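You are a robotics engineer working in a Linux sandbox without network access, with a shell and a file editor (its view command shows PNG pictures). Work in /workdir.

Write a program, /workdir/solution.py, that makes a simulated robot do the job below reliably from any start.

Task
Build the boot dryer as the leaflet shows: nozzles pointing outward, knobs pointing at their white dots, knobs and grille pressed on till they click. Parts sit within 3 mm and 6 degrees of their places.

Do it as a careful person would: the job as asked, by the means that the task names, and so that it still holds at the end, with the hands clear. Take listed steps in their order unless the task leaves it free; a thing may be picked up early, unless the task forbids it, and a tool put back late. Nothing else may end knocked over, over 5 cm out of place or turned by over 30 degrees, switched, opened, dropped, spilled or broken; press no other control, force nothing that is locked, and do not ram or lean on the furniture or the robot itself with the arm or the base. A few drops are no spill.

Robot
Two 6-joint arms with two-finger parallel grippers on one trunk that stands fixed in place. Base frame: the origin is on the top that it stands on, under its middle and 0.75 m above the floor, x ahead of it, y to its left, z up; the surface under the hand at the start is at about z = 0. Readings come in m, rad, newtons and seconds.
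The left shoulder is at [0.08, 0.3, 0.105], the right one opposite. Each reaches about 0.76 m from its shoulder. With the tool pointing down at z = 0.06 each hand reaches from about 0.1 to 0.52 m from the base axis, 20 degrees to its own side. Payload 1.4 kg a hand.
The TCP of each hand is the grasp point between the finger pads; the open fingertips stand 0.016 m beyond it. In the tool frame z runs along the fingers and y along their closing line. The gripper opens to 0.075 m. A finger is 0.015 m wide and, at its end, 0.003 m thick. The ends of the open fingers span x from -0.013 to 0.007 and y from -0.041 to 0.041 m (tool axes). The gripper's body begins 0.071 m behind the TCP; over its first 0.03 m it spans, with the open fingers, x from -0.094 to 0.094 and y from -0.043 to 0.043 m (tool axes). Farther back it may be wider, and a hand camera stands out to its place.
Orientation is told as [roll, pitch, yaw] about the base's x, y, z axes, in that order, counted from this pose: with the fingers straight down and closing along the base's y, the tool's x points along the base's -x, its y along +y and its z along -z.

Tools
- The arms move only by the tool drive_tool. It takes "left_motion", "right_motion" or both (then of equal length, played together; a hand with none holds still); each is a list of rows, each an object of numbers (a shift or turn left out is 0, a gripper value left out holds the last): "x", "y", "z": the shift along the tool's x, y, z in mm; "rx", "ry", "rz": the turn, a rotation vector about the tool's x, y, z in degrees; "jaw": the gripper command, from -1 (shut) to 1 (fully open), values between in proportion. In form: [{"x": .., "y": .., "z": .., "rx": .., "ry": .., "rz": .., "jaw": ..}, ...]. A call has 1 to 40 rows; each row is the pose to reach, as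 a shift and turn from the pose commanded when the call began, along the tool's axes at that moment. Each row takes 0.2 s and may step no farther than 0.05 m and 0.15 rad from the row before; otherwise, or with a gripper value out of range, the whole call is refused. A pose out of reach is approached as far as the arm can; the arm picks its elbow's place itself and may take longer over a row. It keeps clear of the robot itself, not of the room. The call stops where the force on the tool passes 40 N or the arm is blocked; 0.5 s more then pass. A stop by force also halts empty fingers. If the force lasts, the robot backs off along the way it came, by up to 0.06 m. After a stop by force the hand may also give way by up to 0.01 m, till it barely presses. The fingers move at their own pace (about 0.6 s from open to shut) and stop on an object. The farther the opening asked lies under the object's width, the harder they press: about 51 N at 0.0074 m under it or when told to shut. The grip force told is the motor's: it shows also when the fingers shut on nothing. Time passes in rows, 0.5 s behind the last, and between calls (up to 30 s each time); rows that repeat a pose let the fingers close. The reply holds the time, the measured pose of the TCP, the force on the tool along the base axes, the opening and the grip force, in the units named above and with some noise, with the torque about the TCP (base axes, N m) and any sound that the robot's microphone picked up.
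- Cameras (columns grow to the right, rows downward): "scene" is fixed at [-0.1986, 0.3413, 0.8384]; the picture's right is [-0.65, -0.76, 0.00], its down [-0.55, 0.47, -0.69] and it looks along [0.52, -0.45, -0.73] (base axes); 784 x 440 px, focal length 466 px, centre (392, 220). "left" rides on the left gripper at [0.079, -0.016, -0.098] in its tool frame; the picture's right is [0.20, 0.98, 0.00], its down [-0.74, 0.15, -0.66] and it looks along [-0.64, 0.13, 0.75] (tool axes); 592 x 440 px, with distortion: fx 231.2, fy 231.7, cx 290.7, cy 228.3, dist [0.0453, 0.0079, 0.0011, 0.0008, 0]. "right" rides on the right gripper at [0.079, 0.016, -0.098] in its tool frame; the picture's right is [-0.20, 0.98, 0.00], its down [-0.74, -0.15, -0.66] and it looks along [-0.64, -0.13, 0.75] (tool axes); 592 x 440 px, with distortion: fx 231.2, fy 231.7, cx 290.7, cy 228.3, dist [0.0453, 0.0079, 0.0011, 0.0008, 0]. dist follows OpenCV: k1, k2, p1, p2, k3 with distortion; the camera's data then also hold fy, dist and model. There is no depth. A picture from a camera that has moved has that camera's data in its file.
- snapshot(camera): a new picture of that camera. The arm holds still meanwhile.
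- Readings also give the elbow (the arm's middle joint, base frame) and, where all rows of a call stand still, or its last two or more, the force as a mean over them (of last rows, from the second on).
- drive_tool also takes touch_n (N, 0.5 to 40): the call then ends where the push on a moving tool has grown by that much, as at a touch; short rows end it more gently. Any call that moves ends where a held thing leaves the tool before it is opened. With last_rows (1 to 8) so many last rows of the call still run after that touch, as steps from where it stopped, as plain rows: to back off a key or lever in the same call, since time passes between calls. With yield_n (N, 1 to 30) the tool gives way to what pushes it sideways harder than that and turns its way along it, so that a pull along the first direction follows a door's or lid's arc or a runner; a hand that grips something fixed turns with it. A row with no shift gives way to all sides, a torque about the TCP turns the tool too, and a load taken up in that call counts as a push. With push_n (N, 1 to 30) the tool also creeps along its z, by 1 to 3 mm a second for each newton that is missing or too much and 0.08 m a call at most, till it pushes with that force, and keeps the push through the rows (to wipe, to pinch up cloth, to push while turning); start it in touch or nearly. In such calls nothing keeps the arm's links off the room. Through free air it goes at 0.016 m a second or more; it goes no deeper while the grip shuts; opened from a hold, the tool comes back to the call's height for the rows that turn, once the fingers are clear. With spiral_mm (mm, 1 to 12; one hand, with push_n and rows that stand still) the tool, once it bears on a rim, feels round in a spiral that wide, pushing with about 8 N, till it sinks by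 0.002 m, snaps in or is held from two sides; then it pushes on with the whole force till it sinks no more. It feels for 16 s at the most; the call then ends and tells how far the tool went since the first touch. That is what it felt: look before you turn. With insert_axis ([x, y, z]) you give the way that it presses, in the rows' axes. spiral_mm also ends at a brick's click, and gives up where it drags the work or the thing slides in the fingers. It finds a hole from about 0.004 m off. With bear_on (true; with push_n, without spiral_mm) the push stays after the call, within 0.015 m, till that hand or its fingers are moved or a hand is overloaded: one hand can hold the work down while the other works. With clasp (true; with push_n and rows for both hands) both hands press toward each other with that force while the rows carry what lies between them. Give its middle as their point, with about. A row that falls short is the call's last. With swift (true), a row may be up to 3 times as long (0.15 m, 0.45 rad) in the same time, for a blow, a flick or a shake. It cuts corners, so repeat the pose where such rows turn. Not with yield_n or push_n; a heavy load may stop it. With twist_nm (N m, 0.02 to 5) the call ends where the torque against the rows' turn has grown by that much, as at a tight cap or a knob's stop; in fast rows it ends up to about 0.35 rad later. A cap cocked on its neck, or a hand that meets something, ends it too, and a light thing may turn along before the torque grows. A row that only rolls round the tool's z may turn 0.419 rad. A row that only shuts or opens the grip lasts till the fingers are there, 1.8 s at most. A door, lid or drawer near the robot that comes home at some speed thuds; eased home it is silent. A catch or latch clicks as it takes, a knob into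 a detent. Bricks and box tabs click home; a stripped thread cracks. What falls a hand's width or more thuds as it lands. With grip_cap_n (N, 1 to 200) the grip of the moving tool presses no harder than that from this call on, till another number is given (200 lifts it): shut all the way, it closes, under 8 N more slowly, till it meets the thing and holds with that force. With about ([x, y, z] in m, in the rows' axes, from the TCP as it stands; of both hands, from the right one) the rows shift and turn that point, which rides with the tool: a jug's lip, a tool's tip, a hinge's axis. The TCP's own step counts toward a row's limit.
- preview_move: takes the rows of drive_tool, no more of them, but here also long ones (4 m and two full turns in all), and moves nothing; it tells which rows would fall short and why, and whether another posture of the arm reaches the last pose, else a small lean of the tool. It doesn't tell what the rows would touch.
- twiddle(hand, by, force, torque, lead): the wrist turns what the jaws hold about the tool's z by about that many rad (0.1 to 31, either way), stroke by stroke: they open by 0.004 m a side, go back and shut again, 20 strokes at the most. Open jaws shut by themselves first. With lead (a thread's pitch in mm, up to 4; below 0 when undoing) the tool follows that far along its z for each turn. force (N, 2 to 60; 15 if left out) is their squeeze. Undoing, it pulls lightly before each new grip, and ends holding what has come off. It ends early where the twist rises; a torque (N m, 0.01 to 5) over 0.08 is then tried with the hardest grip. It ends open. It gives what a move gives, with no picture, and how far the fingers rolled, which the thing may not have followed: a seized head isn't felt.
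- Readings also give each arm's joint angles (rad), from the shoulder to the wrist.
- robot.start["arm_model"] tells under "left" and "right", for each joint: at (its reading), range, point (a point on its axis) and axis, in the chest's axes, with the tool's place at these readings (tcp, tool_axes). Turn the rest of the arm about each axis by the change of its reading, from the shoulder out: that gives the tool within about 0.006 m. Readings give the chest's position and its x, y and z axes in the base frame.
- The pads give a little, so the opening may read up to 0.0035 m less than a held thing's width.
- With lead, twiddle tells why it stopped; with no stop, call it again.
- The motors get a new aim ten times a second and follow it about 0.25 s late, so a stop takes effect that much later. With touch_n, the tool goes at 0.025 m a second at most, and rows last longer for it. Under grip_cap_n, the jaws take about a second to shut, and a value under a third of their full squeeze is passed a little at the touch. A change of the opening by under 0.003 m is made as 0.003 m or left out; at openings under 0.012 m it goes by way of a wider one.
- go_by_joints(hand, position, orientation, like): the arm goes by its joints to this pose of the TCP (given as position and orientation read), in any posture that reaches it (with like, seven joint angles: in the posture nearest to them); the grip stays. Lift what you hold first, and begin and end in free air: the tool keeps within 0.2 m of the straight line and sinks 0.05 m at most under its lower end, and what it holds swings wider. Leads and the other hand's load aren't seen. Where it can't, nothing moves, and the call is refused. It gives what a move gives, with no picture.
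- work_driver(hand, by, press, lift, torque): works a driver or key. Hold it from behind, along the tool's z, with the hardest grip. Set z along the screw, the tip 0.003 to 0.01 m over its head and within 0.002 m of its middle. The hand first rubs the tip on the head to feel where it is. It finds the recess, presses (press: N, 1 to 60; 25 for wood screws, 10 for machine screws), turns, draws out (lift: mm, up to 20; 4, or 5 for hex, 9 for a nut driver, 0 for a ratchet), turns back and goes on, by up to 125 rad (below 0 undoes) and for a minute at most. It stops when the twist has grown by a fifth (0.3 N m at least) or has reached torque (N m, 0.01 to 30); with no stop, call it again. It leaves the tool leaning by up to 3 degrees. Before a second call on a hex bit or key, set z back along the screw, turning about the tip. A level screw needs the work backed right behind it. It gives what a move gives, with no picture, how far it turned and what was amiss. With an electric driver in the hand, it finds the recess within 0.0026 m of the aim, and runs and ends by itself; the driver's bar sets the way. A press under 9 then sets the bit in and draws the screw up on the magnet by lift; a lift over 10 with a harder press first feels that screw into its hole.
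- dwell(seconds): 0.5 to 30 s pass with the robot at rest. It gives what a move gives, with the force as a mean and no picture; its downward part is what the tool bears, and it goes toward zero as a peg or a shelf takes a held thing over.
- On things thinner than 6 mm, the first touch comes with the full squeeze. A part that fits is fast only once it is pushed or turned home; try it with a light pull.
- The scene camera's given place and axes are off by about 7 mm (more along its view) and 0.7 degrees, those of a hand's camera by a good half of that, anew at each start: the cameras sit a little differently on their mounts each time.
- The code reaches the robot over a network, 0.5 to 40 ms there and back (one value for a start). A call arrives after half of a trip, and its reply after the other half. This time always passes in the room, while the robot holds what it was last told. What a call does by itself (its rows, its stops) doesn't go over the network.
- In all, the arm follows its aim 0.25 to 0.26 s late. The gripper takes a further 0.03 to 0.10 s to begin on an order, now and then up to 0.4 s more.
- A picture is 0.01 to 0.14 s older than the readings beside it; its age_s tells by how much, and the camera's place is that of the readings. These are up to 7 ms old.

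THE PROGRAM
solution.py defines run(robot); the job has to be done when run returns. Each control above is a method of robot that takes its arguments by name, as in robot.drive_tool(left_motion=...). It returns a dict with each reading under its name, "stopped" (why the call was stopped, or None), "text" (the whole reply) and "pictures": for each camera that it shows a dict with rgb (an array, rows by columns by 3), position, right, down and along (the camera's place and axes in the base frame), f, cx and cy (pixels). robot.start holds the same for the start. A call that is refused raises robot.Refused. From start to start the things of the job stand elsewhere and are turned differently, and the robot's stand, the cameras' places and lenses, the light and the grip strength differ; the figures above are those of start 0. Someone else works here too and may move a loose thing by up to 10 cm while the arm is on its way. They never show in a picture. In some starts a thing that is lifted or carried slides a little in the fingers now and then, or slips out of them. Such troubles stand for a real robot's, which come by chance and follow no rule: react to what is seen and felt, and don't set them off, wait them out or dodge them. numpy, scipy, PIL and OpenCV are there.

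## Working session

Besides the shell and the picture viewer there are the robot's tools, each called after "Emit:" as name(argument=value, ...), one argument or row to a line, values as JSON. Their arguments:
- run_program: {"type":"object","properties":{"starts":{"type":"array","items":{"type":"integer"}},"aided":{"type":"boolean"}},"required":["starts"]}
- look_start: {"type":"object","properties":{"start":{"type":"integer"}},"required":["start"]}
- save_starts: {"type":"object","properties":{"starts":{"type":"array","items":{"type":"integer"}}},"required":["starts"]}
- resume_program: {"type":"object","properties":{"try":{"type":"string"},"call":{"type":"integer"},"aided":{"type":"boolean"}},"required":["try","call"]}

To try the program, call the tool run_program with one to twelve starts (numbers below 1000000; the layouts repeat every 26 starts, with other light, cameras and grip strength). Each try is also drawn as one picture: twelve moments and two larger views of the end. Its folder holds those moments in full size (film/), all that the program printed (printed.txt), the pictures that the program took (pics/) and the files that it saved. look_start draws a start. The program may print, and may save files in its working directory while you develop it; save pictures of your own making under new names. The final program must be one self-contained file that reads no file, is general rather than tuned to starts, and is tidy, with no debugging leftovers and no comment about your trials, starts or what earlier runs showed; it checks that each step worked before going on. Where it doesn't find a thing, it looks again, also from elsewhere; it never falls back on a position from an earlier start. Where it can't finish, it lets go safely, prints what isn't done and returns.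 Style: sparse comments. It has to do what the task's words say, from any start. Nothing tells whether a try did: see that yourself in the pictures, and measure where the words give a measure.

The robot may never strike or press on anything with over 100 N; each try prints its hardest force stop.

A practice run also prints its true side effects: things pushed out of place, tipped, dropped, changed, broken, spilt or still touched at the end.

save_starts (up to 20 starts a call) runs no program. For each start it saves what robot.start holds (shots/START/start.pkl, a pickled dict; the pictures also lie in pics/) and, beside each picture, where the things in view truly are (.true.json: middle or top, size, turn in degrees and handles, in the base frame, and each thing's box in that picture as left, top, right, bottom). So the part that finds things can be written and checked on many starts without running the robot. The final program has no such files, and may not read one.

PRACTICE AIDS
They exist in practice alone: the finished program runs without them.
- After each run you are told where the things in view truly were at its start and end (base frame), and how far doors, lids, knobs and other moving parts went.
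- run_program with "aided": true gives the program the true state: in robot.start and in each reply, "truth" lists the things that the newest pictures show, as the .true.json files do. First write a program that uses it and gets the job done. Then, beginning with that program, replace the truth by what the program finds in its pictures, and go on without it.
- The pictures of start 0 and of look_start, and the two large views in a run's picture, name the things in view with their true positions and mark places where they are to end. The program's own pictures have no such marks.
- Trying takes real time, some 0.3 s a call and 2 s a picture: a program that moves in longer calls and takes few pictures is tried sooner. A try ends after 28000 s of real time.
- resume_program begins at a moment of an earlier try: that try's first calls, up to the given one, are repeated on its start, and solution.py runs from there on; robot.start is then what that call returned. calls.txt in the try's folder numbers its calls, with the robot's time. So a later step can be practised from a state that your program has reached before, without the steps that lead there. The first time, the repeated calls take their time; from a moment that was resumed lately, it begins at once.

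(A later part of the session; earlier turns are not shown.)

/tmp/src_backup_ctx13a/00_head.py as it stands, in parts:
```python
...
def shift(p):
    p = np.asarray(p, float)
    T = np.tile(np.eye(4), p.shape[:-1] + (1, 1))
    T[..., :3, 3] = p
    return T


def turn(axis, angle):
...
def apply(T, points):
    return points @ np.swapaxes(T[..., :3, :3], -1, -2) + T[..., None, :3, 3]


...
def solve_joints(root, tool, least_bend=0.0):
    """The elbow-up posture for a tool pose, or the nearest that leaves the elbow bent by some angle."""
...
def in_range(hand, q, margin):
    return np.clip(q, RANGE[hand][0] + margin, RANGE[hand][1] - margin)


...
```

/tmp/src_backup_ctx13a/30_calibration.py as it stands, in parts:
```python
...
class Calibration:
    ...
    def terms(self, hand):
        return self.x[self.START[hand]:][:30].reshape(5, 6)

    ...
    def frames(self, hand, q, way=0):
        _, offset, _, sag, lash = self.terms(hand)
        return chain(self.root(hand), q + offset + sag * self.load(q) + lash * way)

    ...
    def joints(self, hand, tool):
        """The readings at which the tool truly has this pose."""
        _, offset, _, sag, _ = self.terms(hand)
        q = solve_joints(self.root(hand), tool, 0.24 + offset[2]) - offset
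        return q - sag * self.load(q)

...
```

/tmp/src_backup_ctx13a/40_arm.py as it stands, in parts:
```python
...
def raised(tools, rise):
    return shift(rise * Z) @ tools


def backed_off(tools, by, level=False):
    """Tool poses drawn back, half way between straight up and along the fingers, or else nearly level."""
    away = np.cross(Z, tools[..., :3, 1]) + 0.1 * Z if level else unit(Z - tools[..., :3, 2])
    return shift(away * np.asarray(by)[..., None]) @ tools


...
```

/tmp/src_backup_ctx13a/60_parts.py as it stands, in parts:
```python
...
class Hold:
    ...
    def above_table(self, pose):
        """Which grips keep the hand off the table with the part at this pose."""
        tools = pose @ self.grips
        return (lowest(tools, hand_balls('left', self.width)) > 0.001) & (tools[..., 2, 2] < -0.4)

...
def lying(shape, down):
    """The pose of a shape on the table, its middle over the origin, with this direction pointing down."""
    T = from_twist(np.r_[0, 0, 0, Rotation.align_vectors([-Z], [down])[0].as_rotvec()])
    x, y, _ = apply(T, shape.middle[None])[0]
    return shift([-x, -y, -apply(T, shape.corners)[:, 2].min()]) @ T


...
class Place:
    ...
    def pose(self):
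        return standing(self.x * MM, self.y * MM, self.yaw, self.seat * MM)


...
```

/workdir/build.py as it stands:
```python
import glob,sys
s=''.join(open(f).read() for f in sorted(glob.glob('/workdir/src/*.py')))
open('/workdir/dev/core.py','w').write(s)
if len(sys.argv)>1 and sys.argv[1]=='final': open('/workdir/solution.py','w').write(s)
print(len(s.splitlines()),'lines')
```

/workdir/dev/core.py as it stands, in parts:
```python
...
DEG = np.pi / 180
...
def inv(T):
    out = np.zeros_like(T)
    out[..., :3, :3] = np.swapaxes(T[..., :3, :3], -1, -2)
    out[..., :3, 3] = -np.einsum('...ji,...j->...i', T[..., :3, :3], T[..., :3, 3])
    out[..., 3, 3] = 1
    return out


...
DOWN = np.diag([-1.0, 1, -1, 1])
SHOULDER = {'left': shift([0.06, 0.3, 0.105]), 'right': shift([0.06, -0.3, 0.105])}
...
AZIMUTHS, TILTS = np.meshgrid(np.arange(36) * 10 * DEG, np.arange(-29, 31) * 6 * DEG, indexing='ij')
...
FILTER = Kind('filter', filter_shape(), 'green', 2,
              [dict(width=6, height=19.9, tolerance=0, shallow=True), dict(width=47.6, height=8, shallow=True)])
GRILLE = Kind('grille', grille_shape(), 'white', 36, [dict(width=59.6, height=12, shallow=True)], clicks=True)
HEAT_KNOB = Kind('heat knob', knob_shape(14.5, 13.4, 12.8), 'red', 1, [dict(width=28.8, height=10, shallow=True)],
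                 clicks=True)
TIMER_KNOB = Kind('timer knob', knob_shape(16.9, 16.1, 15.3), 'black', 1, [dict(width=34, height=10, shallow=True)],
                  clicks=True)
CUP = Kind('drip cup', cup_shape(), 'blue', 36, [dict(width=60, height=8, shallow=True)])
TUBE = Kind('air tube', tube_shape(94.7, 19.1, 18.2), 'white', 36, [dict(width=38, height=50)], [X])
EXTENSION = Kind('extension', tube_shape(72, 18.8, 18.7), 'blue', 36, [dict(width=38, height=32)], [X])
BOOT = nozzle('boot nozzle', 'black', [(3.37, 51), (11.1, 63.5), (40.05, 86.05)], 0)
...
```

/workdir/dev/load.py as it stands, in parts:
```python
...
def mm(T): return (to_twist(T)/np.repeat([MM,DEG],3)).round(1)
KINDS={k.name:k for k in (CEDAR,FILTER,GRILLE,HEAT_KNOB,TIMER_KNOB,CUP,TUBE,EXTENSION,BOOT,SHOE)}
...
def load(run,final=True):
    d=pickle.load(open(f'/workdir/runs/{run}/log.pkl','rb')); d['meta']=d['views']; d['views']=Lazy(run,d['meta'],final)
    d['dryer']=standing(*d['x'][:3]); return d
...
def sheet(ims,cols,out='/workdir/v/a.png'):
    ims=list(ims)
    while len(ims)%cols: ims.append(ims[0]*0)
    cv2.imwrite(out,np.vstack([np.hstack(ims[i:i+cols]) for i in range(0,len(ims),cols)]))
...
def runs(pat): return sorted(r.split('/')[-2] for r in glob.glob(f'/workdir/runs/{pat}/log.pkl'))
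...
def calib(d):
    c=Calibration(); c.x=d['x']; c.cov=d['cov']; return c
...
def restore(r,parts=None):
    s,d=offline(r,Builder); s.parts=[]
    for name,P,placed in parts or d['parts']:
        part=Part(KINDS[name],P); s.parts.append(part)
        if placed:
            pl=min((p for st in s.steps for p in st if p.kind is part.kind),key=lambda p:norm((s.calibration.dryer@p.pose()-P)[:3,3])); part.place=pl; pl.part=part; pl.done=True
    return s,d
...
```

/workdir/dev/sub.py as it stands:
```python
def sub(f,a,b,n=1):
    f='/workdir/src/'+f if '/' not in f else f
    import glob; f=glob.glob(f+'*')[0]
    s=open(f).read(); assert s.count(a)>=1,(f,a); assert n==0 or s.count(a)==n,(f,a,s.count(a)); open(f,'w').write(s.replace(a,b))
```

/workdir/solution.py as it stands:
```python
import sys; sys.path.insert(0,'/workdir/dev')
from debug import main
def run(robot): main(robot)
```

View /workdir/v/a.png

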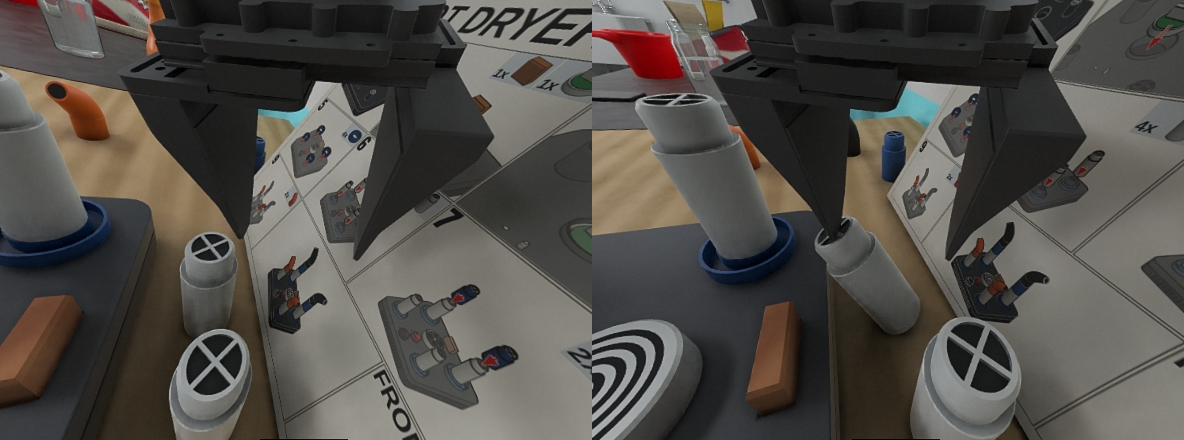

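```bash
cd /workdir/dev; cat > t95.py <<'EOF'
from load import *
import collections
rows=[];N=collections.Counter()
for r in runs('02[89]*')+runs('03*')+runs('04*'):
    try: d=pickle.load(open(f'/workdir/runs/{r}/log.pkl','rb'))
    except Exception: continue
    vs=d['views']
    for i,(a,b) in enumerate(zip(vs,vs[1:])):
        na=[n for n in a['notes'] if n[2]=='approach']; nb=[n for n in b['notes'] if n[2]=='approach']
        if na and nb and a['camera']==b['camera']:
            k=KINDS[na[0][0]]; A=a['pose']@inv(a['mount']); B=b['pose']@inv(b['mount']); P=a['pose']@na[0][1]
            way=(A-B)[:3,3]; side=abs(way@B[:3,1]); top=apply(P,k.shape.corners)[:,2].max()+0.02
            share=np.clip((top-B[2,3])/max(way[2],1e-3),0,1); N[k.name]+=1
            rows.append((side*share*1000,side*1000,k.name,r,i,round(nb[0][3],2),round(P[2,3],2),a['q'].round(2).tolist()))
print(N)
for x in sorted(rows,reverse=True)[:25]: print(f'{x[0]:.1f} {x[1]:.0f}',*x[2:])
print(np.percentile([x[1] for x in rows],[50,90,95,99]))
EOF
python3 t95.py
```

```text
Counter({'air tube': 235, 'boot nozzle': 225, 'drip cup': 221, 'extension': 211, 'shoe nozzle': 155, 'cedar block': 111, 'filter': 76, 'grille': 64, 'timer knob': 63, 'heat knob': 60})
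56.2 58 boot nozzle 028_start120 187 0.81 0.0 [-0.42, 0.53, 1.23, 1.52, 0.65, 2.04]
31.2 35 boot nozzle 032_start130 144 0.84 -0.0 [-1.76, 0.45, 1.29, 1.52, -0.68, -1.98]
30.8 57 extension 038_start211 535 0.36 0.0 [-1.34, 0.69, 1.01, 1.52, 0.78, 2.05]
26.9 46 shoe nozzle 028_start123 170 0.76 0.0 [0.59, 0.49, 1.19, 1.52, 0.34, 2.03]
26.8 34 boot nozzle 037_start156 126 0.73 -0.0 [1.45, 0.76, 0.78, 1.53, 0.7, 1.73]
24.8 31 boot nozzle 032_start130 127 0.71 -0.0 [1.45, 0.74, 0.8, 1.52, 0.69, 1.72]
24.1 32 boot nozzle 043_start238 144 0.59 -0.0 [-0.39, 0.73, 0.78, 1.52, 0.08, -0.59]
22.9 26 boot nozzle 032_start141 165 0.86 -0.0 [0.24, 0.35, 1.46, 1.52, 0.67, 1.98]
22.7 30 boot nozzle 028_start108 144 0.48 -0.0 [-0.4, 0.73, 0.81, 1.51, 0.08, -0.6]
22.6 31 boot nozzle 038_start212 211 0.43 -0.0 [-0.39, 0.73, 0.79, 1.52, 0.08, -0.59]
22.4 29 boot nozzle 032_start140 154 0.84 -0.0 [1.59, 0.74, 0.8, 1.54, 0.7, 1.65]
17.5 32 shoe nozzle 043_start242 186 0.88 0.0 [-0.1, 0.38, 1.37, 1.53, 0.62, 1.94]
17.2 33 air tube 028_start123 103 0.63 0.0 [-1.49, 0.65, 0.87, 1.52, -0.34, -1.45]
15.8 23 shoe nozzle 032_start140 160 0.74 0.0 [-0.3, 0.53, 1.31, 1.51, 0.36, -0.69]
14.9 48 extension 043_start238 130 0.72 -0.0 [-0.2, 0.71, 0.8, 1.52, 0.43, 1.81]
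14.2 44 extension 028_start118 115 0.74 -0.0 [-0.39, 0.71, 0.81, 1.53, 0.44, 1.69]
13.9 42 extension 028_start108 115 0.7 -0.0 [-0.21, 0.68, 0.85, 1.51, 0.43, 1.81]
13.8 46 extension 038_start212 190 0.65 -0.0 [-0.2, 0.7, 0.81, 1.52, 0.43, 1.81]
13.5 44 extension 028_start110 108 0.63 -0.0 [-0.3, 0.68, 0.85, 1.54, -0.37, -1.9]
12.9 46 extension 038_start212 197 0.59 -0.0 [-0.32, 0.71, 0.79, 1.52, -0.39, -1.65]
12.6 63 air tube 038_start213 181 0.13 -0.0 [-0.44, 0.89, 0.45, 1.51, -0.25, -1.43]
12.5 19 shoe nozzle 037_start166 156 0.69 0.0 [-0.38, 0.53, 1.25, 1.52, 0.26, -0.62]
12.2 18 shoe nozzle 037_start206 162 0.77 0.0 [-0.55, 0.27, 1.54, 1.51, -0.61, -1.94]
11.7 12 shoe nozzle 032_start130 161 0.75 0.14 [-0.09, -0.1, 1.49, 1.52, -0.14, -0.58]
11.5 12 shoe nozzle 043_start243 152 0.81 0.14 [0.01, -0.34, 1.67, 1.52, -0.09, -0.47]
[ 1.6  8.8 22.8 46. ]
```

```bash
cd /workdir; cat src/30_calibration.py; grep -n "\.joints(" src/*.py | cut -c1-170
```

```text
# ---------------------------------------------------------------- calibration

class Calibration:
    """The dryer's place and all that the readings get wrong, estimated from pictures of the dryer.

    The state holds the dryer's x, y and yaw, the scene camera's error and, for each arm, the error of its
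    foot, its joint offsets, the error of its camera's mount, its joints' sag and their backlash.
    """

    ARM = np.r_[[0.025] * 3, [0.01] * 3, [0.04] * 6, [0.004] * 3, [0.006] * 3,
                0, 0.002, 0.003, 0.01, 0.015, 0, [0.002] * 6] + 1e-6
    START = {'scene': 3, 'left': 9, 'right': 39}
    JITTER = spread_of(0.3 * MM, 0.0015, 0.0015)

    def __init__(self):
        self.x = np.r_[0.3, np.zeros(68)]
        self.cov = np.diag(np.r_[0.1, 0.2, 0.3, [0.007] * 3, [0.01] * 3, self.ARM, self.ARM] ** 2)
        for hand, root in SHOULDER.items():
            self.trust(hand, solve_joints(root, pointing(root[:3, 3] + [0.35, 0, 0.02], 0, 0)), 0.003)
        self.prior = self.x.copy(), self.cov.copy()
        self.samples = []

    def trust(self, hand, q, error):
        """Takes the fingertips' read position at a posture to be right within an error."""
        *frames, tool = chain(SHOULDER[hand], q)
        back, J = inv(tool), np.zeros((3, len(self.x)))
        J[:, self.START[hand]:][:, :12] = np.c_[adjoint(back @ SHOULDER[hand]), joint_twists(back, frames)][:3]
        self.cov -= self.cov @ J.T @ np.linalg.solve(J @ self.cov @ J.T + error ** 2 * np.eye(3), J @ self.cov)

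    @property
    def dryer(self):
        return standing(*self.x[:3])

    def terms(self, hand):
        return self.x[self.START[hand]:][:30].reshape(5, 6)

    def root(self, hand):
        return SHOULDER[hand] @ from_twist(self.terms(hand)[0])

    def mount(self, hand):
        return from_twist(self.terms(hand)[2]) @ MOUNT[hand]

    @staticmethod
    def load(q):
        """Roughly the torque that the arm's weight puts on each joint."""
        upper, fore = q[..., 1], q[..., 1] + q[..., 2]
        hand = fore + q[..., 3]
        wrist = 0.8 * np.sin(hand) + 1.6 * np.sin(hand) * np.cos(q[..., 4])
        elbow = wrist + 5 * np.sin(fore - 0.24)
        none = np.zeros_like(upper)
        return np.stack([none, elbow + 8.4 * np.sin(upper), elbow, wrist, -1.6 * np.cos(hand) * np.sin(q[..., 4]),
                         none], -1)

    def frames(self, hand, q, way=0):
        _, offset, _, sag, lash = self.terms(hand)
        return chain(self.root(hand), q + offset + sag * self.load(q) + lash * way)

    def tool(self, hand, q, way=0):
        return self.frames(hand, q, way)[-1]

    def joints(self, hand, tool):
        """The readings at which the tool truly has this pose."""
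        _, offset, _, sag, _ = self.terms(hand)
        q = solve_joints(self.root(hand), tool, 0.24 + offset[2]) - offset
        return q - sag * self.load(q)

    def camera(self, view):
        """The camera's pose, and the twists of the world in it per unit of each state."""
        J = np.zeros((6, len(self.x)))
        k = self.START[view.camera]
        if view.camera == 'scene':
            J[:, k:k + 6] = -np.eye(6)
            return view.read @ from_twist(self.x[k:k + 6]), J
        frames = self.frames(view.camera, view.q, view.way)
        pose = frames[-1] @ self.mount(view.camera)
        back = inv(pose)
        axes = joint_twists(back, frames)
        J[:, k:k + 30] = -np.hstack([adjoint(back @ self.root(view.camera)), axes, adjoint(back @ frames[-1]),
                                     axes * self.load(view.q), axes * view.way])
        return pose, J

    def expect(self, view, pose, on_dryer=False):
        """A thing's pose in the camera, the derivative of its twist by the state, and the arm's jitter."""
        camera, J = self.camera(view)
        T = inv(camera) @ pose
        J = adjoint(inv(T)) @ J
        if on_dryer:
            J[:, :3] = adjoint(inv(pose) @ shift(self.dryer[:3, 3]))[:, [0, 1, 5]]
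        A = adjoint(inv(T) @ shift(0.12 * Z))
        return T, J, A @ self.JITTER @ A.T

    def doubt(self, hand, q):
        """How unsure the dryer's pose would be in a picture from this posture."""
        _, J, jitter = self.expect(SimpleNamespace(camera=hand, q=q, way=0), self.dryer, True)
        return np.linalg.slogdet(J @ self.cov @ J.T + jitter)[1]

    def add(self, view, measured, information):
        """Takes in the dryer's pose as fitted in a camera's frame; pictures that disagree with the rest count less."""
        camera = SimpleNamespace(camera=view.camera, read=view.read, q=view.q, way=view.way)
        self.samples.append((camera, measured, information))
        mean, cov = self.prior
        for trusted in (camera, camera, None, None):
            A = np.linalg.inv(cov)
            b = A @ (mean - self.x)
            for view, measured, information in self.samples:
                T, J, jitter = self.expect(view, self.dryer, True)
                W, off = information @ np.linalg.inv(np.eye(6) + jitter @ information), to_twist(inv(T) @ measured)
                W /= 1 if view is trusted else 1 + (off @ W @ off / 25) ** 2
                A, b = A + J.T @ W @ J, b + J.T @ W @ off
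            self.cov = np.linalg.inv(A)
            self.x = self.x + self.cov @ b

    def loosen(self, distance):
        """Allows for the dryer having slid by about this much."""
        self.cov = self.cov.copy()
        self.cov[:3, :3] += np.diag([1, 1, 25]) * distance ** 2
        self.prior, self.samples = (self.x.copy(), self.cov.copy()), []
src/40_arm.py:42:        return in_range(self.hand, self.calibration.joints(self.hand, tool), 0.02)
src/40_arm.py:102:        return self.follow(self.joints(straight(self.tool, tool))[1:], step, **options)
src/40_arm.py:114:            error = self.joints(tool) - self.joints(self.tool)
src/40_arm.py:131:        poses = chain(SHOULDER[self.hand], self.joints(np.array(tools)))[-1]
src/50_space.py:72:        lifted = self.calibration.joints(self.hand, np.r_[raised(tools, steps[:, None]), backed_off(tools, steps)])
src/65_scene.py:73:        postures = [arm.joints(raised(tools, lift)) for lift in lifts]
src/65_scene.py:79:            postures.append(arm.joints(away))
src/80_survey.py:175:        q = arm.joints(pointing(places, yaws, tilts))
src/90_builder.py:40:        self.go(arm, arm.joints(lookout), hold.parting if part.place else hold.narrow if part.cramped else hold.opening)
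src/90_builder.py:117:        self.go(arm, arm.joints(raised(move.target, 0.04) @ inv(move.held)), None, part, move.held)
src/90_builder.py:207:        self.go(arm, arm.joints(raised(seated, place.depth + 0.016)), None, part, move.held)
```

```bash
cd /workdir/dev; python3 - <<'EOF'
from sub import sub
sub('40','''        """The posture for a tool pose, as near as the joints' ranges allow."""
        return in_range(self.hand, self.calibration.joints(self.hand, tool), 0.02)
''','''        """The posture for a tool pose; where the wrist can't bend that far, the fingers lean at the same place."""
        wanted = self.calibration.joints(self.hand, tool)
        q = in_range(self.hand, wanted, 0.02)
        short = wanted[..., 3] > q[..., 3]
        q[short] += stiff_wrist_step(self.calibration.frames(self.hand, q[short]), tool[short])
        return in_range(self.hand, q, 0.02)
''')
sub('00','''def joint_room(hand, q):''','''def stiff_wrist_step(frames, tools):
    """The turns of shoulder and elbow alone that bring the tool from these frames to the place of each pose."""
    now, goal = ((inv(frames[1]) @ T)[:, :3, 3] @ (Z + 1j * X) for T in (frames[-1], tools))
    a, b, bent = 0.264, np.abs(now - 0.264), np.angle(now - 0.264)
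    bend = np.arccos(np.clip((np.abs(goal) ** 2 - a * a - b * b) / (2 * a * b), -1, np.cos(bent)))
    return np.c_[np.angle(goal / (a + b * np.exp(1j * bend))), bend - bent] @ np.eye(6)[1:3]


def joint_room(hand, q):''')
EOF
cd ..; python3 build.py; cd dev; cat > t96.py <<'EOF'
from load import *
s,d=restore('043_start239'); arm=s.arms['left']
tool=shift([0.48,0.118,0.05])@turn(2,np.arctan2(0.51,-0.86)-np.pi/2)@turn(1,-12*DEG)@DOWN
for by in (0,0.025,0.045,0.084,0.12):
    T=backed_off(tool,by); q=arm.joints(T); old=in_range('left',s.calibration.joints('left',T),0.02)
    print(by,q.round(2).tolist(),mm(inv(T)@s.calibration.tool('left',q)),mm(inv(T)@s.calibration.tool('left',old)))
print(arm.joints(np.zeros((0,4,4))).shape, arm.joints(np.array([[tool,raised(tool,.1)]]*3)).shape)
EOF
python3 t96.py
```

```text
2466 lines
0 [-0.42, 0.76, 1.04, 1.29, -0.25, -1.39] [ 0.  0.  0. -0.  0.  0.] [ 0.  0.  0. -0.  0.  0.]
0.025 [-0.42, 0.77, 0.93, 1.39, -0.25, -1.4] [ 0.  0.  0. -0.  0.  0.] [ 0.  0.  0. -0.  0.  0.]
0.045 [-0.43, 0.79, 0.81, 1.49, -0.25, -1.4] [ 0. -0.  0.  0.  0. -0.] [ 0. -0.  0.  0.  0. -0.]
0.084 [-0.43, 0.72, 0.78, 1.52, -0.25, -1.41] [-0.1  0.1 -0.4  4.6 -0.6 -0.9] [ -7.1 -51.3  -3.2  12.2  -1.5  -2.4]
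0.12 [-0.44, 0.64, 0.76, 1.52, -0.25, -1.42] [-0.1  0.1 -0.4  9.6 -1.1 -1.9] [ -4.8 -49.2   4.9  15.4  -1.8  -3.1]
(0, 6) (3, 2, 6)
```

```bash
cd /workdir/dev; cat > t97.py <<'EOF'
from load import *
for k in (CUP,GRILLE,FILTER,HEAT_KNOB,TIMER_KNOB,TUBE,EXTENSION,BOOT):
    for i,h in enumerate(k.holds):
        out=[]
        for name,rest in (('up',np.eye(4)),('rimX',lying(k.shape,X)),('rim-X',lying(k.shape,-X)),('down',lying(k.shape,Z))):
            ok=(h.allowed&h.above_table(rest))[0]; t=(TILTS[0][ok]/DEG).round().astype(int)
            out.append(f'{name} {t.min() if len(t) else None}..{t.max() if len(t) else None}({len(t)})')
        print(k.name,i,*out)
EOF
python3 t97.py; grep -h "left the tool\|DROP" /workdir/runs/0[234]*/debug.txt | wc -l; for f in $(grep -l "left the tool" /workdir/runs/0[234]*/debug.txt); do echo $f $(grep -A1 "left the tool" $f | grep "lose" | cut -c4-40 | tr '\n' ' ') $(grep -c DROP $f); done
```

```text
drip cup 0 up -36..42(14) rimX 42..138(17) rim-X -138..-42(17) down -174..180(9)
grille 0 up -36..42(14) rimX 42..138(17) rim-X -138..-42(17) down -174..180(14)
filter 0 up -42..48(16) rimX 48..96(9) rim-X -54..-42(3) down None..None(0)
filter 1 up -36..42(14) rimX 48..138(16) rim-X -132..-42(16) down -174..180(16)
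heat knob 0 up -36..42(14) rimX 54..132(14) rim-X -126..-48(14) down -174..180(14)
timer knob 0 up -36..42(14) rimX 48..132(15) rim-X -132..-48(15) down -174..180(14)
air tube 0 up -54..60(20) rimX 48..132(15) rim-X -132..-48(15) down -174..180(19)
extension 0 up -48..48(17) rimX 48..132(15) rim-X -132..-48(15) down -174..180(18)
boot nozzle 0 up 12..48(7) rimX 36..144(19) rim-X -132..-54(14) down -174..180(23)
boot nozzle 1 up 18..42(5) rimX 36..144(19) rim-X -132..-54(14) down -174..180(23)
boot nozzle 2 up 12..48(7) rimX 36..144(19) rim-X -132..-48(15) down -174..180(23)
boot nozzle 3 up -48..54(16) rimX 36..144(19) rim-X -132..-48(15) down -174..180(21)
107
/workdir/runs/020_start52/debug.txt 987:lose boot nozzle in feel 0
/workdir/runs/020_start54/debug.txt 148:lose cedar block in feel 0
/workdir/runs/028_start108/debug.txt 791:lose extension in feel 0
/workdir/runs/028_start120/debug.txt 1448:lose boot nozzle in feel 0
/workdir/runs/028_start123/debug.txt 338:lose heat knob in feel 0
/workdir/runs/028_start128/debug.txt 670:lose air tube in feel 1273:lose boot nozzle in feel 0
/workdir/runs/037_start158/debug.txt 1167:lose shoe nozzle in feel 0
/workdir/runs/037_start167/debug.txt 1044:lose extension in feel 0
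/workdir/runs/037_start184/debug.txt 0
/workdir/runs/038_start214/debug.txt 8
/workdir/runs/038_start220/debug.txt 2001:lose boot nozzle in feel 8
/workdir/runs/043_start238/debug.txt 672:lose air tube in feel 0
/workdir/runs/043_start240/debug.txt 664:lose air tube in feel 0
/workdir/runs/043_start242/debug.txt 1239:lose shoe nozzle in feel 0
```

```bash
cd /workdir; for s in 237 240 242 243 245; do echo == $s; grep '^!!' runs/043_start$s/debug.txt | grep -v ":held" | cut -c4-70 | tr '\n' '|'; echo; done; awk '/^1[89][0-9]s CARRY/{p=1} /^3[0-9][0-9]s CARRY/{p=0} p' runs/043_start237/debug.txt | grep -v "nudge\|settle" | cut -c1-200 | head -50
```

```text
== 237
204:GUARD line_to|207:GUARD line_to|247:unseen grille in approach #41|247:lose grille in approach|250:replan grille|703:F the arm was held up@approach|713:F the arm was held up@approach|895:off boot z-1 a90|906:F the arm was held up@approach|1002:off boot z-0 a-100|1056:off boot z-2 a-20|
== 240
368:unseen timer knob in inspect #57|374:unseen timer knob in inspect #58|376:loosen|516:loosen|664:STOP  the held thing left the tool; the comma|664:lose air tube in feel|664:F e slipped out of the fingers@go|664:loosen|
== 242
196:jam ceda|372:unseen timer knob in inspect #57|519:unseen drip cup in approach #79|519:lose drip cup in approach|522:replan drip cup|901:off boot z-1 a30|922:F the arm was held up@approach|1088:off shoe z1 a-59|1125:off shoe z-1 a-11|1167:off shoe z-0 a3|1239:STOP  the held thing left the tool; the comma|1239:lose shoe nozzle in feel|1239:F e slipped out of the fingers@go|1350:F ot get round the shoe nozzle@g|
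== 243
829:off boot z-0 a89|862:off boot z0 a19|1023:off shoe z-0 a-52|1066:off shoe z0 a-11|1098:STOP  the arm was blocked; the commanded pose|1184:off shoe z-1 a3|
== 245
154:F ould come too near the robot@g|200:lose cedar block in advance|250:F ould come too near the robot@g|268:GUARD line_to|270:GUARD g|273:F ot get round the cedar block@g|290:GUARD line_to|292:GUARD line_to|294:GUARD g|297:F ot get round the cedar block@g|317:GUARD line_to|405:jam ceda|432:jam ceda|458:jam ceda|484:jam ceda|485:F e cedar block does not go on@carry|532:F ot get round the cedar block@g|574:off ceda z-2 a3|1172:F ould come too near the robot@g|1350:off boot z0 a20|
189s CARRY filter left place from [132. 223.] to [30.  0.] yaw 90 tilt 6 w 6 score 66 keep 17 wall 207
    measure 34 approach filter [ 0.3 -0.8  1.  -0.   0.   0.4] 0.86 121
    measure 34 review drip cup [ 0.6 -0.9  1.6 -0.  -0.1 -0. ] 0.84 161
    measure 35 approach filter [ 0.   0.2 -0.3 -0.  -0.   0.3] 0.86 114
!! 204:GUARD line_to
      text ["left hand out of reach, approached as far as the arm can: row 2 (row 2: the arm would meet the robot's body; short by 0.004 m and 0.0 rad)"]
!! 207:GUARD line_to
      text ["left hand out of reach, approached as far as the arm can: row 3 (row 3: the arm would meet the robot's body; short by 0.011 m and 0.0 rad)"]
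    grasp gap -1.0 force 50.1
    held 36 True [-0.4 -0.1  0.5  0.2 -0.1 -0.4] 0.86 78
    held 37 True [ 0.5  0.1  0.6 -0.  -0.4  0.1] 0.88 78
    sight 37 left True [-1.3 -0.4 -0.3  0.4  0.   0. ] 0.61 257
    enter True miss [ 0.8  0.6 -7.8]
      press 5 [ 0.3 -0.4 -0.4] z 39.3 F [1.4, -0.9, 8.9] False
    home True miss [ 0.6  0.5 -1.3]
    sight 38 left True [-0.8 -0.8 -0.2  0.   0.   0. ] 0.58 293
    measure 38 inspect filter [ 0.5  0.7  0.5 -0.  -0.  -0.3] 0.77 91
    inspect filter [ 0.5  0.7  0.5 -0.  -0.  -0.3] sound True
235s CARRY grille left place from [320. 200.] to [30.  0.] yaw -90 tilt 12 w 60 score 84 keep 17 wall 250
    measure 40 approach grille [-2.8  0.1  0.5  0.   0.1 -0. ] 0.86 212
    measure 40 review shoe nozzle [-0.2  0.2 -0.   0.   0.   0.5] 0.83 44
    measure 41 approach grille NONE 0.01 205
!! 247:unseen grille in approach #41
!! 247:lose grille in approach
!! 250:replan grille
260s detect: missing [] doubtful 14599 views [43, 44, 45] [('grille', [226.0, 208.0, -0.0], 0)]
260s CARRY grille left place from [226. 208.] to [30.  0.] yaw 70 tilt 12 w 60 score 85 keep 17 wall 273
    measure 46 approach grille [ 0.5 -0.9  0.1 -0.1  0.   0. ] 0.93 212
    measure 47 approach grille [ 1.5 -0.2  0.2  0.1  0.  -0. ] 0.92 212
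    grasp gap -1.2 force 49.7
    held 48 True [ 0.4 -0.8  0.2 -0.1 -0.2 -0. ] 0.93 190
    held 49 True [-0.   0.2  0.1  0.1 -0.   0. ] 0.93 190
    sight 49 left True [ 0.4  0.5 -0.2  0.1  0.1 -0. ] 0.56 184
    enter True miss [-0.2  0.7 -4.5]
      press 15 [ 0.3  0.3 -0.1] z 50.9 F [0.7, -0.3, 16.8] False
      text ['heard: snap']
      press 25 [-0.3 -0.4 -1.6] z 49.3 F [0.7, -0.4, 24.8] True
    home True miss [ 0.1 -0.   0.5]
    sight 50 left True [-0.2 -0.4 -0.2 -0.   0.  -0.1] 0.66 184
    measure 50 inspect grille [-0.3 -0.2 -0.4 -0.1 -0.1 -0. ] 0.94 189
    inspect grille [ 0.1 -0.3 -0.4 -0.  -0.1  0. ] sound True
```

```bash
cd /workdir; awk '/^6[89][0-9]s CARRY/{p=1} /^7[3-9][0-9]s CARRY/{p=0} p' runs/043_start237/debug.txt | grep -v "nudge\|settle" | cut -c1-200 | head -30; echo; grep -B8 -A12 "STOP" runs/043_start243/debug.txt | cut -c1-220; echo; grep -B3 -A3 "loosen" runs/043_start240/debug.txt | cut -c1-200
```

```text
693s CARRY air tube right place from [ 499. -277.] to [-68. -85.] yaw 0 tilt 12 w 38 score 83 keep 17 wall 727
!! 703:F the arm was held up@approach
703s CARRY air tube right place from [ 499. -277.] to [-68. -85.] yaw 80 tilt 12 w 38 score 83 keep 17 wall 736
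!! 713:F the arm was held up@approach
713s CARRY air tube right place from [ 499. -277.] to [-68. -85.] yaw 0 tilt 12 w 38 score 83 keep 17 wall 744
    measure 108 approach air tube [ 2.6 -0.3  1.4 -0.  -0.1 -0. ] 0.72 127
    measure 108 review boot nozzle [ 0.3 -0.2  1.1  0.   0.   0.1] 0.6 56
    measure 108 review shoe nozzle [-1.1 -0.2  1.9 -0.1 -0.   0.3] 0.8 80
    measure 109 approach air tube [ 0.5 -0.1 -0.2 -0.1 -0.1 -0. ] 0.68 127
    grasp gap -1.6 force 49.5
    held 110 True [-0.5 -0.5  2.   0.3 -0.2  0. ] 0.64 80
    held 111 True [-0.   0.  -0.2 -0.   0.1  0. ] 0.76 80
    sight 111 right True [ 0.2 -0.5 -0.2 -0.1 -0.1 -0. ] 0.57 152
    enter True miss [  0.9   0.2 -11.4]
      press 5 [0.1 0.2 0.1] z 64.3 F [0.8, -0.2, 7.4] False
    home True miss [ 0.7 -0.1 -0.5]
    sight 112 right True [-0.2  0.5 -0.1  0.1  0.   0. ] 0.52 155
    measure 112 inspect air tube [-1.   0.4  0.9  0.  -0.   0. ] 0.79 110
    inspect air tube [-1.   0.4  0.9  0.  -0.   0. ] sound True

    measure 157 approach shoe nozzle [ 1.2  1.   5.8 -0.1 -0.2  0.2] 0.86 67
    sight 158 left False [-0.   0.1 -0.1  0.   0.   0. ] 0.01 4
    measure 158 approach shoe nozzle [ 0.3  0.3 -3.6  0.1 -0.1  0.1] 0.88 64
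      settle True [ 1.6 -0.9 -0.8] [0.1 0.2 0.1]
      settle True [ 0.7  0.  -2.5] [ 0.1 -0.2  0.1]
    grasp gap -0.6 force 50.0
    held 159 True [-0.  -0.5 -1.8  0.3 -0.1 -0.8] 0.41 41
      press 5 [-0.8 -0.3 -1.1] z 141.3 F [-0.8, -0.3, 6.7] True
!! 1098:STOP  the arm was blocked; the commanded pose
      text ['stopped in row 36 (left hand): the arm was blocked; the commanded pose is now the measured one']
      press 15 [ 0.2  0.9 -0. ] z 141.2 F [0.4, 0.1, 0.6] True
    home True miss [ 0.3 -2.2 -2.4]
    sight 160 left False [-1.7  0.  -0.1  0.   0.1 -0.2] 0.79 28
    measure 160 inspect shoe nozzle [-1.7 -2.2  0.  -0.  -0.1 -0.3] 0.91 70
    inspect shoe nozzle [-1.7 -2.2  0.  -0.  -0.1 -0.3] sound True
1108s CARRY shoe nozzle right place from [322. 120.] to [-68.  85.] yaw 90 tilt 24 w 38 score 83 keep 17 wall 1459
    measure 162 approach shoe nozzle [ 0.3  1.1 -0.3  0.  -0.  -0.4] 0.87 81
    measure 163 approach shoe nozzle [ 0.  -0.1 -0.3  0.1 -0.   0.1] 0.82 81
      settle True [ 0.2 -0.5  3. ] [ 0.2  0.  -0.2]
      settle True [0.4 0.8 0.8] [ 0.2 -0.  -0.1]
    grasp gap -0.4 force 50.1

    sight 59 right True [ 0.1  0.4  0.2  0.3 -0.1  0.1] 0.61 361
    measure 59 inspect timer knob [ 0.6 -0.1  0.1  0.   0.   1.4] 0.69 46
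    inspect timer knob [ 0.6 -0.1  0.1  0.   0.   1.4] sound True
!! 376:loosen
    sight 60 scene False [ 1.9 12.9 -0.1  0.5 -0.2 -0.2] 0.82 64
    sight 61 scene False [ 2.1 11.1 -2.5  0.4  0.1 -0.4] 0.83 63
380s CARRY drip cup left place from [289. 470.] to [68. 85.] yaw 70 tilt 0 w 60 score 81 keep 17 wall 398
--
    sight 78 right True [ 0.3 -0.1  0.4 -0.1  0.   0. ] 0.82 110
    measure 78 inspect drip cup [-0.5 -0.2  1.2 -0.1 -0.1 -0. ] 0.84 138
    inspect drip cup [-0.5 -0.2  1.2 -0.1 -0.1  0. ] sound True
!! 516:loosen
    sight 79 scene False [ 2.2 10.1 -4.   0.2 -0.  -0.4] 0.8 54
    sight 80 scene False [ 2.1 10.8 -3.   0.3 -0.1 -0.4] 0.81 59
520s CARRY drip cup right place from [ 247. -318.] to [ 68. -85.] yaw 120 tilt 0 w 60 score 81 keep 17 wall 540
--
      text ['stopped in row 11 (left hand): the held thing left the tool; the commanded pose is now the measured one']
!! 664:lose air tube in feel
!! 664:F e slipped out of the fingers@go
!! 664:loosen
    sight 102 scene True [ 0.9 13.1  0.4  0.6 -0.2 -0.2] 0.65 266
680s detect: missing [] doubtful 15183 views [103, 104, 105] [('air tube', [470.0, 93.0, 18.0], 90)]
680s CARRY air tube right place from [ 648. -286.] to [-68. -85.] yaw 0 tilt 54 w 38 score 79 keep 17 wall 740
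```

```bash
cd /workdir; for f in runs/04[03]*/debug.txt runs/037*/debug.txt runs/032*/debug.txt; do echo $f $(grep -m1 "sight .* scene" $f); done | cut -c6-120; cd dev; cat > t98.py <<'EOF'
from load import *
d=load('043_start243',False)
for m in d['moves']:
    if 1078<=m['t']<=1104: print(m['t'],m['who'],m['n'],(m['tool'][:3,3]*1000).round(),(m['aim'][:3,3]*1000).round(),m['q'].round(2).tolist(),solve_joints(SHOULDER[m['hand']],m['aim']).round(2).tolist(),round(m['gap'],3),m['F'],m['adrift'])
d=load('043_start237',False)
for m in d['moves']:
    if 692<=m['t']<=722: print(m['t'],m['who'],m['n'],(m['tool'][:3,3]*1000).round(),(m['aim'][:3,3]*1000).round(),m['q'].round(2).tolist(),solve_joints(SHOULDER[m['hand']],m['aim']).round(2).tolist(),round(m['gap'],3),m['F'],m['adrift'])
EOF
python3 t98.py
```

```text
040_start226/debug.txt sight 16 scene True [-13.1 3. 6.4 -0.2 0.4 -0.3] 0.56 587
040_start227/debug.txt sight 16 scene True [-6. -7.1 4.6 -0.2 -0.3 -1.2] 0.58 189
040_start233/debug.txt sight 16 scene True [ -9.8 -19. 16.1 -0.9 0.7 0.8] 0.52 561
043_start235/debug.txt sight 16 scene True [ 3.7 -0.2 -1.9 0.3 -0. 0.5] 0.59 582
043_start236/debug.txt sight 16 scene True [ 7.8 -10.5 -1.4 -0.3 -0.3 -0.1] 0.62 162
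043_start237/debug.txt sight 16 scene True [-1.7 -7.2 2.6 -0.3 0.1 -0.2] 0.53 129
043_start238/debug.txt sight 16 scene True [ 6.8 2.9 12.9 0.1 -0.5 0.3] 0.63 330
043_start239/debug.txt sight 16 scene True [ -6.6 16.6 -25.8 0.8 0.2 0. ] 0.43 570
043_start240/debug.txt sight 16 scene False [ 1.2 10.6 -2.7 0.3 -0.1 -0.2] 0.8 64
043_start242/debug.txt sight 16 scene True [ 5.2 -12.8 -11. -0.8 -0.2 -0.1] 0.62 615
043_start243/debug.txt sight 16 scene True [ 3.8 6.1 -6.7 0.5 -0.1 -0.1] 0.55 616
043_start244/debug.txt sight 16 scene True [-7.2 -7.2 -1.8 -0.3 0.5 -0.1] 0.57 589
043_start245/debug.txt sight 16 scene True [-6. -4.5 -6. 0.7 -0.2 -0.9] 0.61 312
037_start156/debug.txt sight 16 scene True [ 5. -18.8 8.2 -0.5 -0.1 -0.2] 0.53 618
037_start157/debug.txt sight 16 scene True [ -8.7 9.5 -20.9 0.6 0.9 0.4] 0.59 351
037_start158/debug.txt sight 16 scene True [13.7 -6.8 0.2 -0.2 -0.5 -0.3] 0.54 161
037_start166/debug.txt sight 16 scene True [ 2.9 2.8 5. 0. -0.2 0.1] 0.55 588
037_start167/debug.txt sight 16 scene True [ 8.1 3.3 -14.6 0.3 -0.3 -0.5] 0.59 614
037_start171/debug.txt sight 16 scene True [19. -1.9 -3.8 -0.2 -0.6 -0.2] 0.54 616
037_start180/debug.txt sight 16 scene True [ 1.7 -2. -15.2 0.2 0.3 0.7] 0.57 201
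037_start181/debug.txt sight 16 scene True [ -3.6 10.1 -13.3 0.4 0.1 -0. ] 0.6 382
037_start184/debug.txt sight 16 scene False [ 7.1 8.3 -4.7 0.2 -0.1 0.3] 0.51 44
037_start206/debug.txt sight 16 scene True [ -1. -13.3 14.3 -0.5 -0.3 0.2] 0.56 348
032_start127/debug.txt sight 18 scene True [ 0.1 3. -5.7 0.1 0.2 0.4] 0.66 135
032_start130/debug.txt sight 17 scene True [ 8.4 -14.5 0.1 -0.5 -0.4 -0.2] 0.57 617
032_start132/debug.txt sight 16 scene True [-4.3 -6.9 1.7 -0.3 0. -0.4] 0.59 109
032_start138/debug.txt sight 16 scene True [-1. -4.5 -6.5 0. 0.3 0.4] 0.61 616
032_start140/debug.txt sight 16 scene True [ 6.6 3.3 9.7 -0.2 -0.3 -0.2] 0.53 584
032_start141/debug.txt sight 16 scene True [ 1.1 14. -13.9 0.7 -0.1 0.2] 0.69 355
032_start145/debug.txt sight 16 scene True [-4.2 7.1 -3.9 0.3 0.5 -0. ] 0.62 587
032_start150/debug.txt sight 16 scene True [-0.1 -9.1 -9.5 -0.5 0.4 -0.1] 0.58 132
032_start152/debug.txt sight 17 scene True [ 0.8 -8.3 8.9 -0.2 -0.1 -0.2] 0.49 455
032_start154/debug.txt sight 16 scene False [-30.6 -13.7 -0.9 -0.3 0.6 -0.7] 0.5 60
1078.0 command 2 [ 229. -286.  161.] [ 250. -286.  150.] [-1.28, 0.51, 1.62, -0.32, -0.05, 0.03] [-1.27, 0.53, 1.61, -0.34, -0.05, 0.03] 0.075 [-1.4, 2.4, -0.1] False
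1078.9 command 2 [ 230. -286.  160.] [ 251. -285.  149.] [-1.28, 0.51, 1.62, -0.32, -0.05, 0.03] [-1.27, 0.53, 1.61, -0.33, -0.05, 0.03] 0.075 [-0.7, 1.9, 1.7] False
1080.2 jaws 2 [ 230. -286.  160.] [ 251. -285.  149.] [-1.28, 0.51, 1.62, -0.32, -0.05, 0.03] [-1.27, 0.53, 1.61, -0.33, -0.05, 0.03] 0.037 [0.0, 1.5, 1.3] False
1082.5 command 9 [ 228. -285.  161.] [ 240. -285.  150.] [-1.35, 0.52, 1.6, -0.31, -0.3, -0.03] [-1.35, 0.54, 1.58, -0.29, -0.31, -0.03] 0.037 [-0.6, 3.1, -0.5] False
1084.0 command 3 [ 228. -285.  161.] [ 241. -285.  150.] [-1.35, 0.52, 1.6, -0.3, -0.31, -0.03] [-1.36, 0.55, 1.57, -0.29, -0.33, -0.02] 0.037 [0.2, 4.1, -0.8] False
1087.7 command 16 [ 228. -285.  158.] [ 231. -260.   82.] [-1.35, 0.53, 1.6, -0.31, -0.31, -0.02] [-1.36, 0.57, 1.64, -0.18, -0.29, -0.02] 0.037 [-0.8, -0.3, 6.7] False
1090.2 command 10 [ 228. -285.  160.] [ 240. -282.  154.] [-1.35, 0.52, 1.6, -0.31, -0.31, -0.03] [-1.35, 0.53, 1.6, -0.31, -0.31, -0.02] 0.037 [0.1, 0.7, -0.3] False
1098.4 command 36 [ 227. -284.  158.] [ 215. -199.  -18.] [-1.35, 0.52, 1.62, -0.33, -0.31, -0.02] [-1.36, 0.65, 1.71, 0.05, -0.28, -0.02] 0.037 [0.4, 0.1, 0.6] True
1100.1 command 2 [ 228. -284.  160.] [ 240. -281.  155.] [-1.35, 0.52, 1.62, -0.33, -0.31, -0.03] [-1.35, 0.52, 1.62, -0.33, -0.31, -0.02] 0.037 [0.8, 0.5, 0.3] False
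1101.2 jaws 2 [ 228. -284.  160.] [ 240. -281.  155.] [-1.35, 0.52, 1.62, -0.33, -0.31, -0.03] [-1.35, 0.52, 1.62, -0.33, -0.31, -0.02] 0.075 [1.4, 0.0, 0.1] False
1103.6 command 9 [ 203. -236.  157.] [ 212. -231.  164.] [-1.39, 0.34, 1.88, -0.39, -0.36, -0.03] [-1.4, 0.32, 1.89, -0.41, -0.36, -0.04] 0.075 [1.7, -2.1, 0.1] False
692.9 command 8 [369. 102. 175.] [377. 107. 175.] [-0.56, 0.32, 1.24, 1.32, 0.07, 0.33] [-0.55, 0.33, 1.23, 1.33, 0.07, 0.34] 0.075 [-1.9, 1.6, -2.3] False
697.2 command 12 [253. 298. 307.] [261. 302. 303.] [-0.01, -0.71, 1.76, 1.15, -0.02, -0.01] [0.01, -0.71, 1.76, 1.14, -0.01, -0.01] 0.075 [-0.1, -1.9, 0.4] False
701.4 command 18 [ 530. -288.  139.] [ 521. -280.  137.] [0.05, 0.67, 0.84, 1.46, -0.22, -1.74] [0.05, 0.69, 0.83, 1.53, -0.24, -1.76] 0.075 [-3.6, -1.3, -2.9] False
703.1 command 2 [ 532. -287.  138.] [ 520. -280.  135.] [0.05, 0.67, 0.84, 1.46, -0.22, -1.75] [0.05, 0.69, 0.83, 1.53, -0.22, -1.76] 0.075 [1.1, -0.7, 0.9] False
711.3 command 30 [ 537. -268.  142.] [ 524. -266.  139.] [0.05, 0.68, 0.82, 1.46, 0.19, 1.75] [0.05, 0.69, 0.82, 1.52, 0.2, 1.77] 0.075 [-3.3, -0.5, -1.8] False
713.0 command 2 [ 539. -268.  140.] [ 524. -261.  137.] [0.05, 0.68, 0.82, 1.45, 0.19, 1.76] [0.06, 0.7, 0.81, 1.53, 0.19, 1.77] 0.075 [-5.1, -0.2, -3.2] False
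719.5 command 22 [ 493. -285.  124.] [ 496. -281.  138.] [0.05, 0.61, 1.0, 1.31, -0.13, -0.68] [0.05, 0.58, 1.01, 1.31, -0.15, -0.69] 0.075 [5.3, 0.8, 0.9] False
720.7 jaws 2 [ 493. -284.  124.] [ 496. -281.  138.] [0.05, 0.61, 1.0, 1.31, -0.14, -0.69] [0.05, 0.58, 1.01, 1.31, -0.15, -0.69] 0.064 [2.9, 0.0, 0.8] False
```

```bash
cd /workdir/dev; cat > t99.py <<'EOF'
from load import *
ims=[]
for r,n in (('043_start240',16),('037_start184',16),('032_start154',16)):
    d=load(r,False); v=d['views'][n]; print(r,v.read[:3,3].round(2).tolist())
    im=v.rgb[...,::-1].copy(); im[v.free==0]//=2; ims.append(cv2.resize(im,(588,330)))
    f=sorted(glob.glob(f'/workdir/runs/{r}/pics/*scene*.png')); print(f[:2]); ims.append(cv2.resize(cv2.imread(f[0]),(588,330)))
sheet(ims,2)
for r in runs('04[03]*')+runs('037*'):
    d=load(r); c=calib(d); out=[]
    for h in SHOULDER:
        m=[(x['q'][3],solve_joints(SHOULDER[h],x['aim'])[3]) for x in d['moves'] if x['hand']==h]
        m=np.array(m); k=m[:,1]>1.5
        out.append(f"{h} off {c.terms(h)[1][3]:.3f} max q4 {m[:,0].max():.3f} n {k.sum()} lag {np.median((m[:,1]-m[:,0])[k]) if k.any() else 0:.3f}")
    print(r,*out)
EOF
python3 t99.py
```

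```text
043_start240 [-0.13, 0.8, 1.17]
['/workdir/runs/043_start240/pics/000_scene.png', '/workdir/runs/043_start240/pics/073_scene.png']
037_start184 [-0.0, 0.66, 0.98]
['/workdir/runs/037_start184/pics/000_scene.png', '/workdir/runs/037_start184/pics/073_scene.png']
032_start154 [-0.14, 0.9, 1.01]
['/workdir/runs/032_start154/pics/000_scene.png', '/workdir/runs/032_start154/pics/073_scene.png']
040_start226 left off 0.021 max q4 1.490 n 1 lag 0.016 right off 0.003 max q4 1.524 n 2 lag 0.008
040_start227 left off -0.087 max q4 1.543 n 12 lag -0.001 right off -0.016 max q4 1.522 n 2 lag 0.006
040_start233 left off 0.036 max q4 1.469 n 0 lag 0.000 right off -0.020 max q4 1.544 n 12 lag 0.010
043_start235 left off 0.065 max q4 1.466 n 0 lag 0.000 right off 0.002 max q4 1.521 n 15 lag 0.007
043_start236 left off -0.004 max q4 1.522 n 8 lag 0.011 right off 0.052 max q4 1.509 n 1 lag 0.019
043_start237 left off -0.017 max q4 1.511 n 10 lag 0.009 right off 0.072 max q4 1.483 n 4 lag 0.071
043_start238 left off -0.005 max q4 1.524 n 10 lag 0.007 right off -0.020 max q4 1.525 n 14 lag 0.007
043_start239 left off 0.025 max q4 1.537 n 45 lag 0.010 right off -0.074 max q4 1.525 n 9 lag 0.011
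043_start240 left off 0.021 max q4 1.516 n 6 lag 0.013 right off 0.015 max q4 1.483 n 0 lag 0.000
043_start242 left off -0.066 max q4 1.525 n 5 lag 0.006 right off 0.047 max q4 1.516 n 5 lag 0.012
043_start243 left off -0.042 max q4 1.469 n 0 lag 0.000 right off 0.043 max q4 1.527 n 14 lag 0.007
043_start244 left off 0.026 max q4 1.518 n 4 lag 0.010 right off -0.037 max q4 1.537 n 8 lag 0.009
043_start245 left off -0.027 max q4 1.532 n 5 lag 0.008 right off 0.000 max q4 1.523 n 31 lag 0.009
037_start156 left off 0.032 max q4 1.471 n 0 lag 0.000 right off -0.008 max q4 1.529 n 17 lag 0.009
037_start157 left off 0.068 max q4 1.476 n 0 lag 0.000 right off 0.003 max q4 1.520 n 7 lag 0.001
037_start158 left off -0.015 max q4 1.522 n 6 lag 0.008 right off 0.046 max q4 1.516 n 4 lag 0.014
037_start166 left off 0.031 max q4 1.524 n 5 lag 0.007 right off -0.037 max q4 1.521 n 3 lag 0.008
037_start167 left off -0.021 max q4 1.519 n 6 lag 0.011 right off -0.007 max q4 1.521 n 29 lag 0.010
037_start171 left off 0.053 max q4 1.513 n 2 lag 0.012 right off 0.085 max q4 1.520 n 2 lag 0.008
037_start180 left off -0.020 max q4 1.522 n 3 lag 0.008 right off 0.003 max q4 1.525 n 10 lag 0.006
037_start181 left off 0.037 max q4 1.482 n 0 lag 0.000 right off -0.017 max q4 1.518 n 15 lag 0.009
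037_start184 left off -0.012 max q4 1.518 n 4 lag 0.007 right off 0.044 max q4 1.463 n 0 lag 0.000
037_start206 left off -0.026 max q4 1.521 n 7 lag 0.009 right off 0.006 max q4 1.521 n 10 lag 0.010
```

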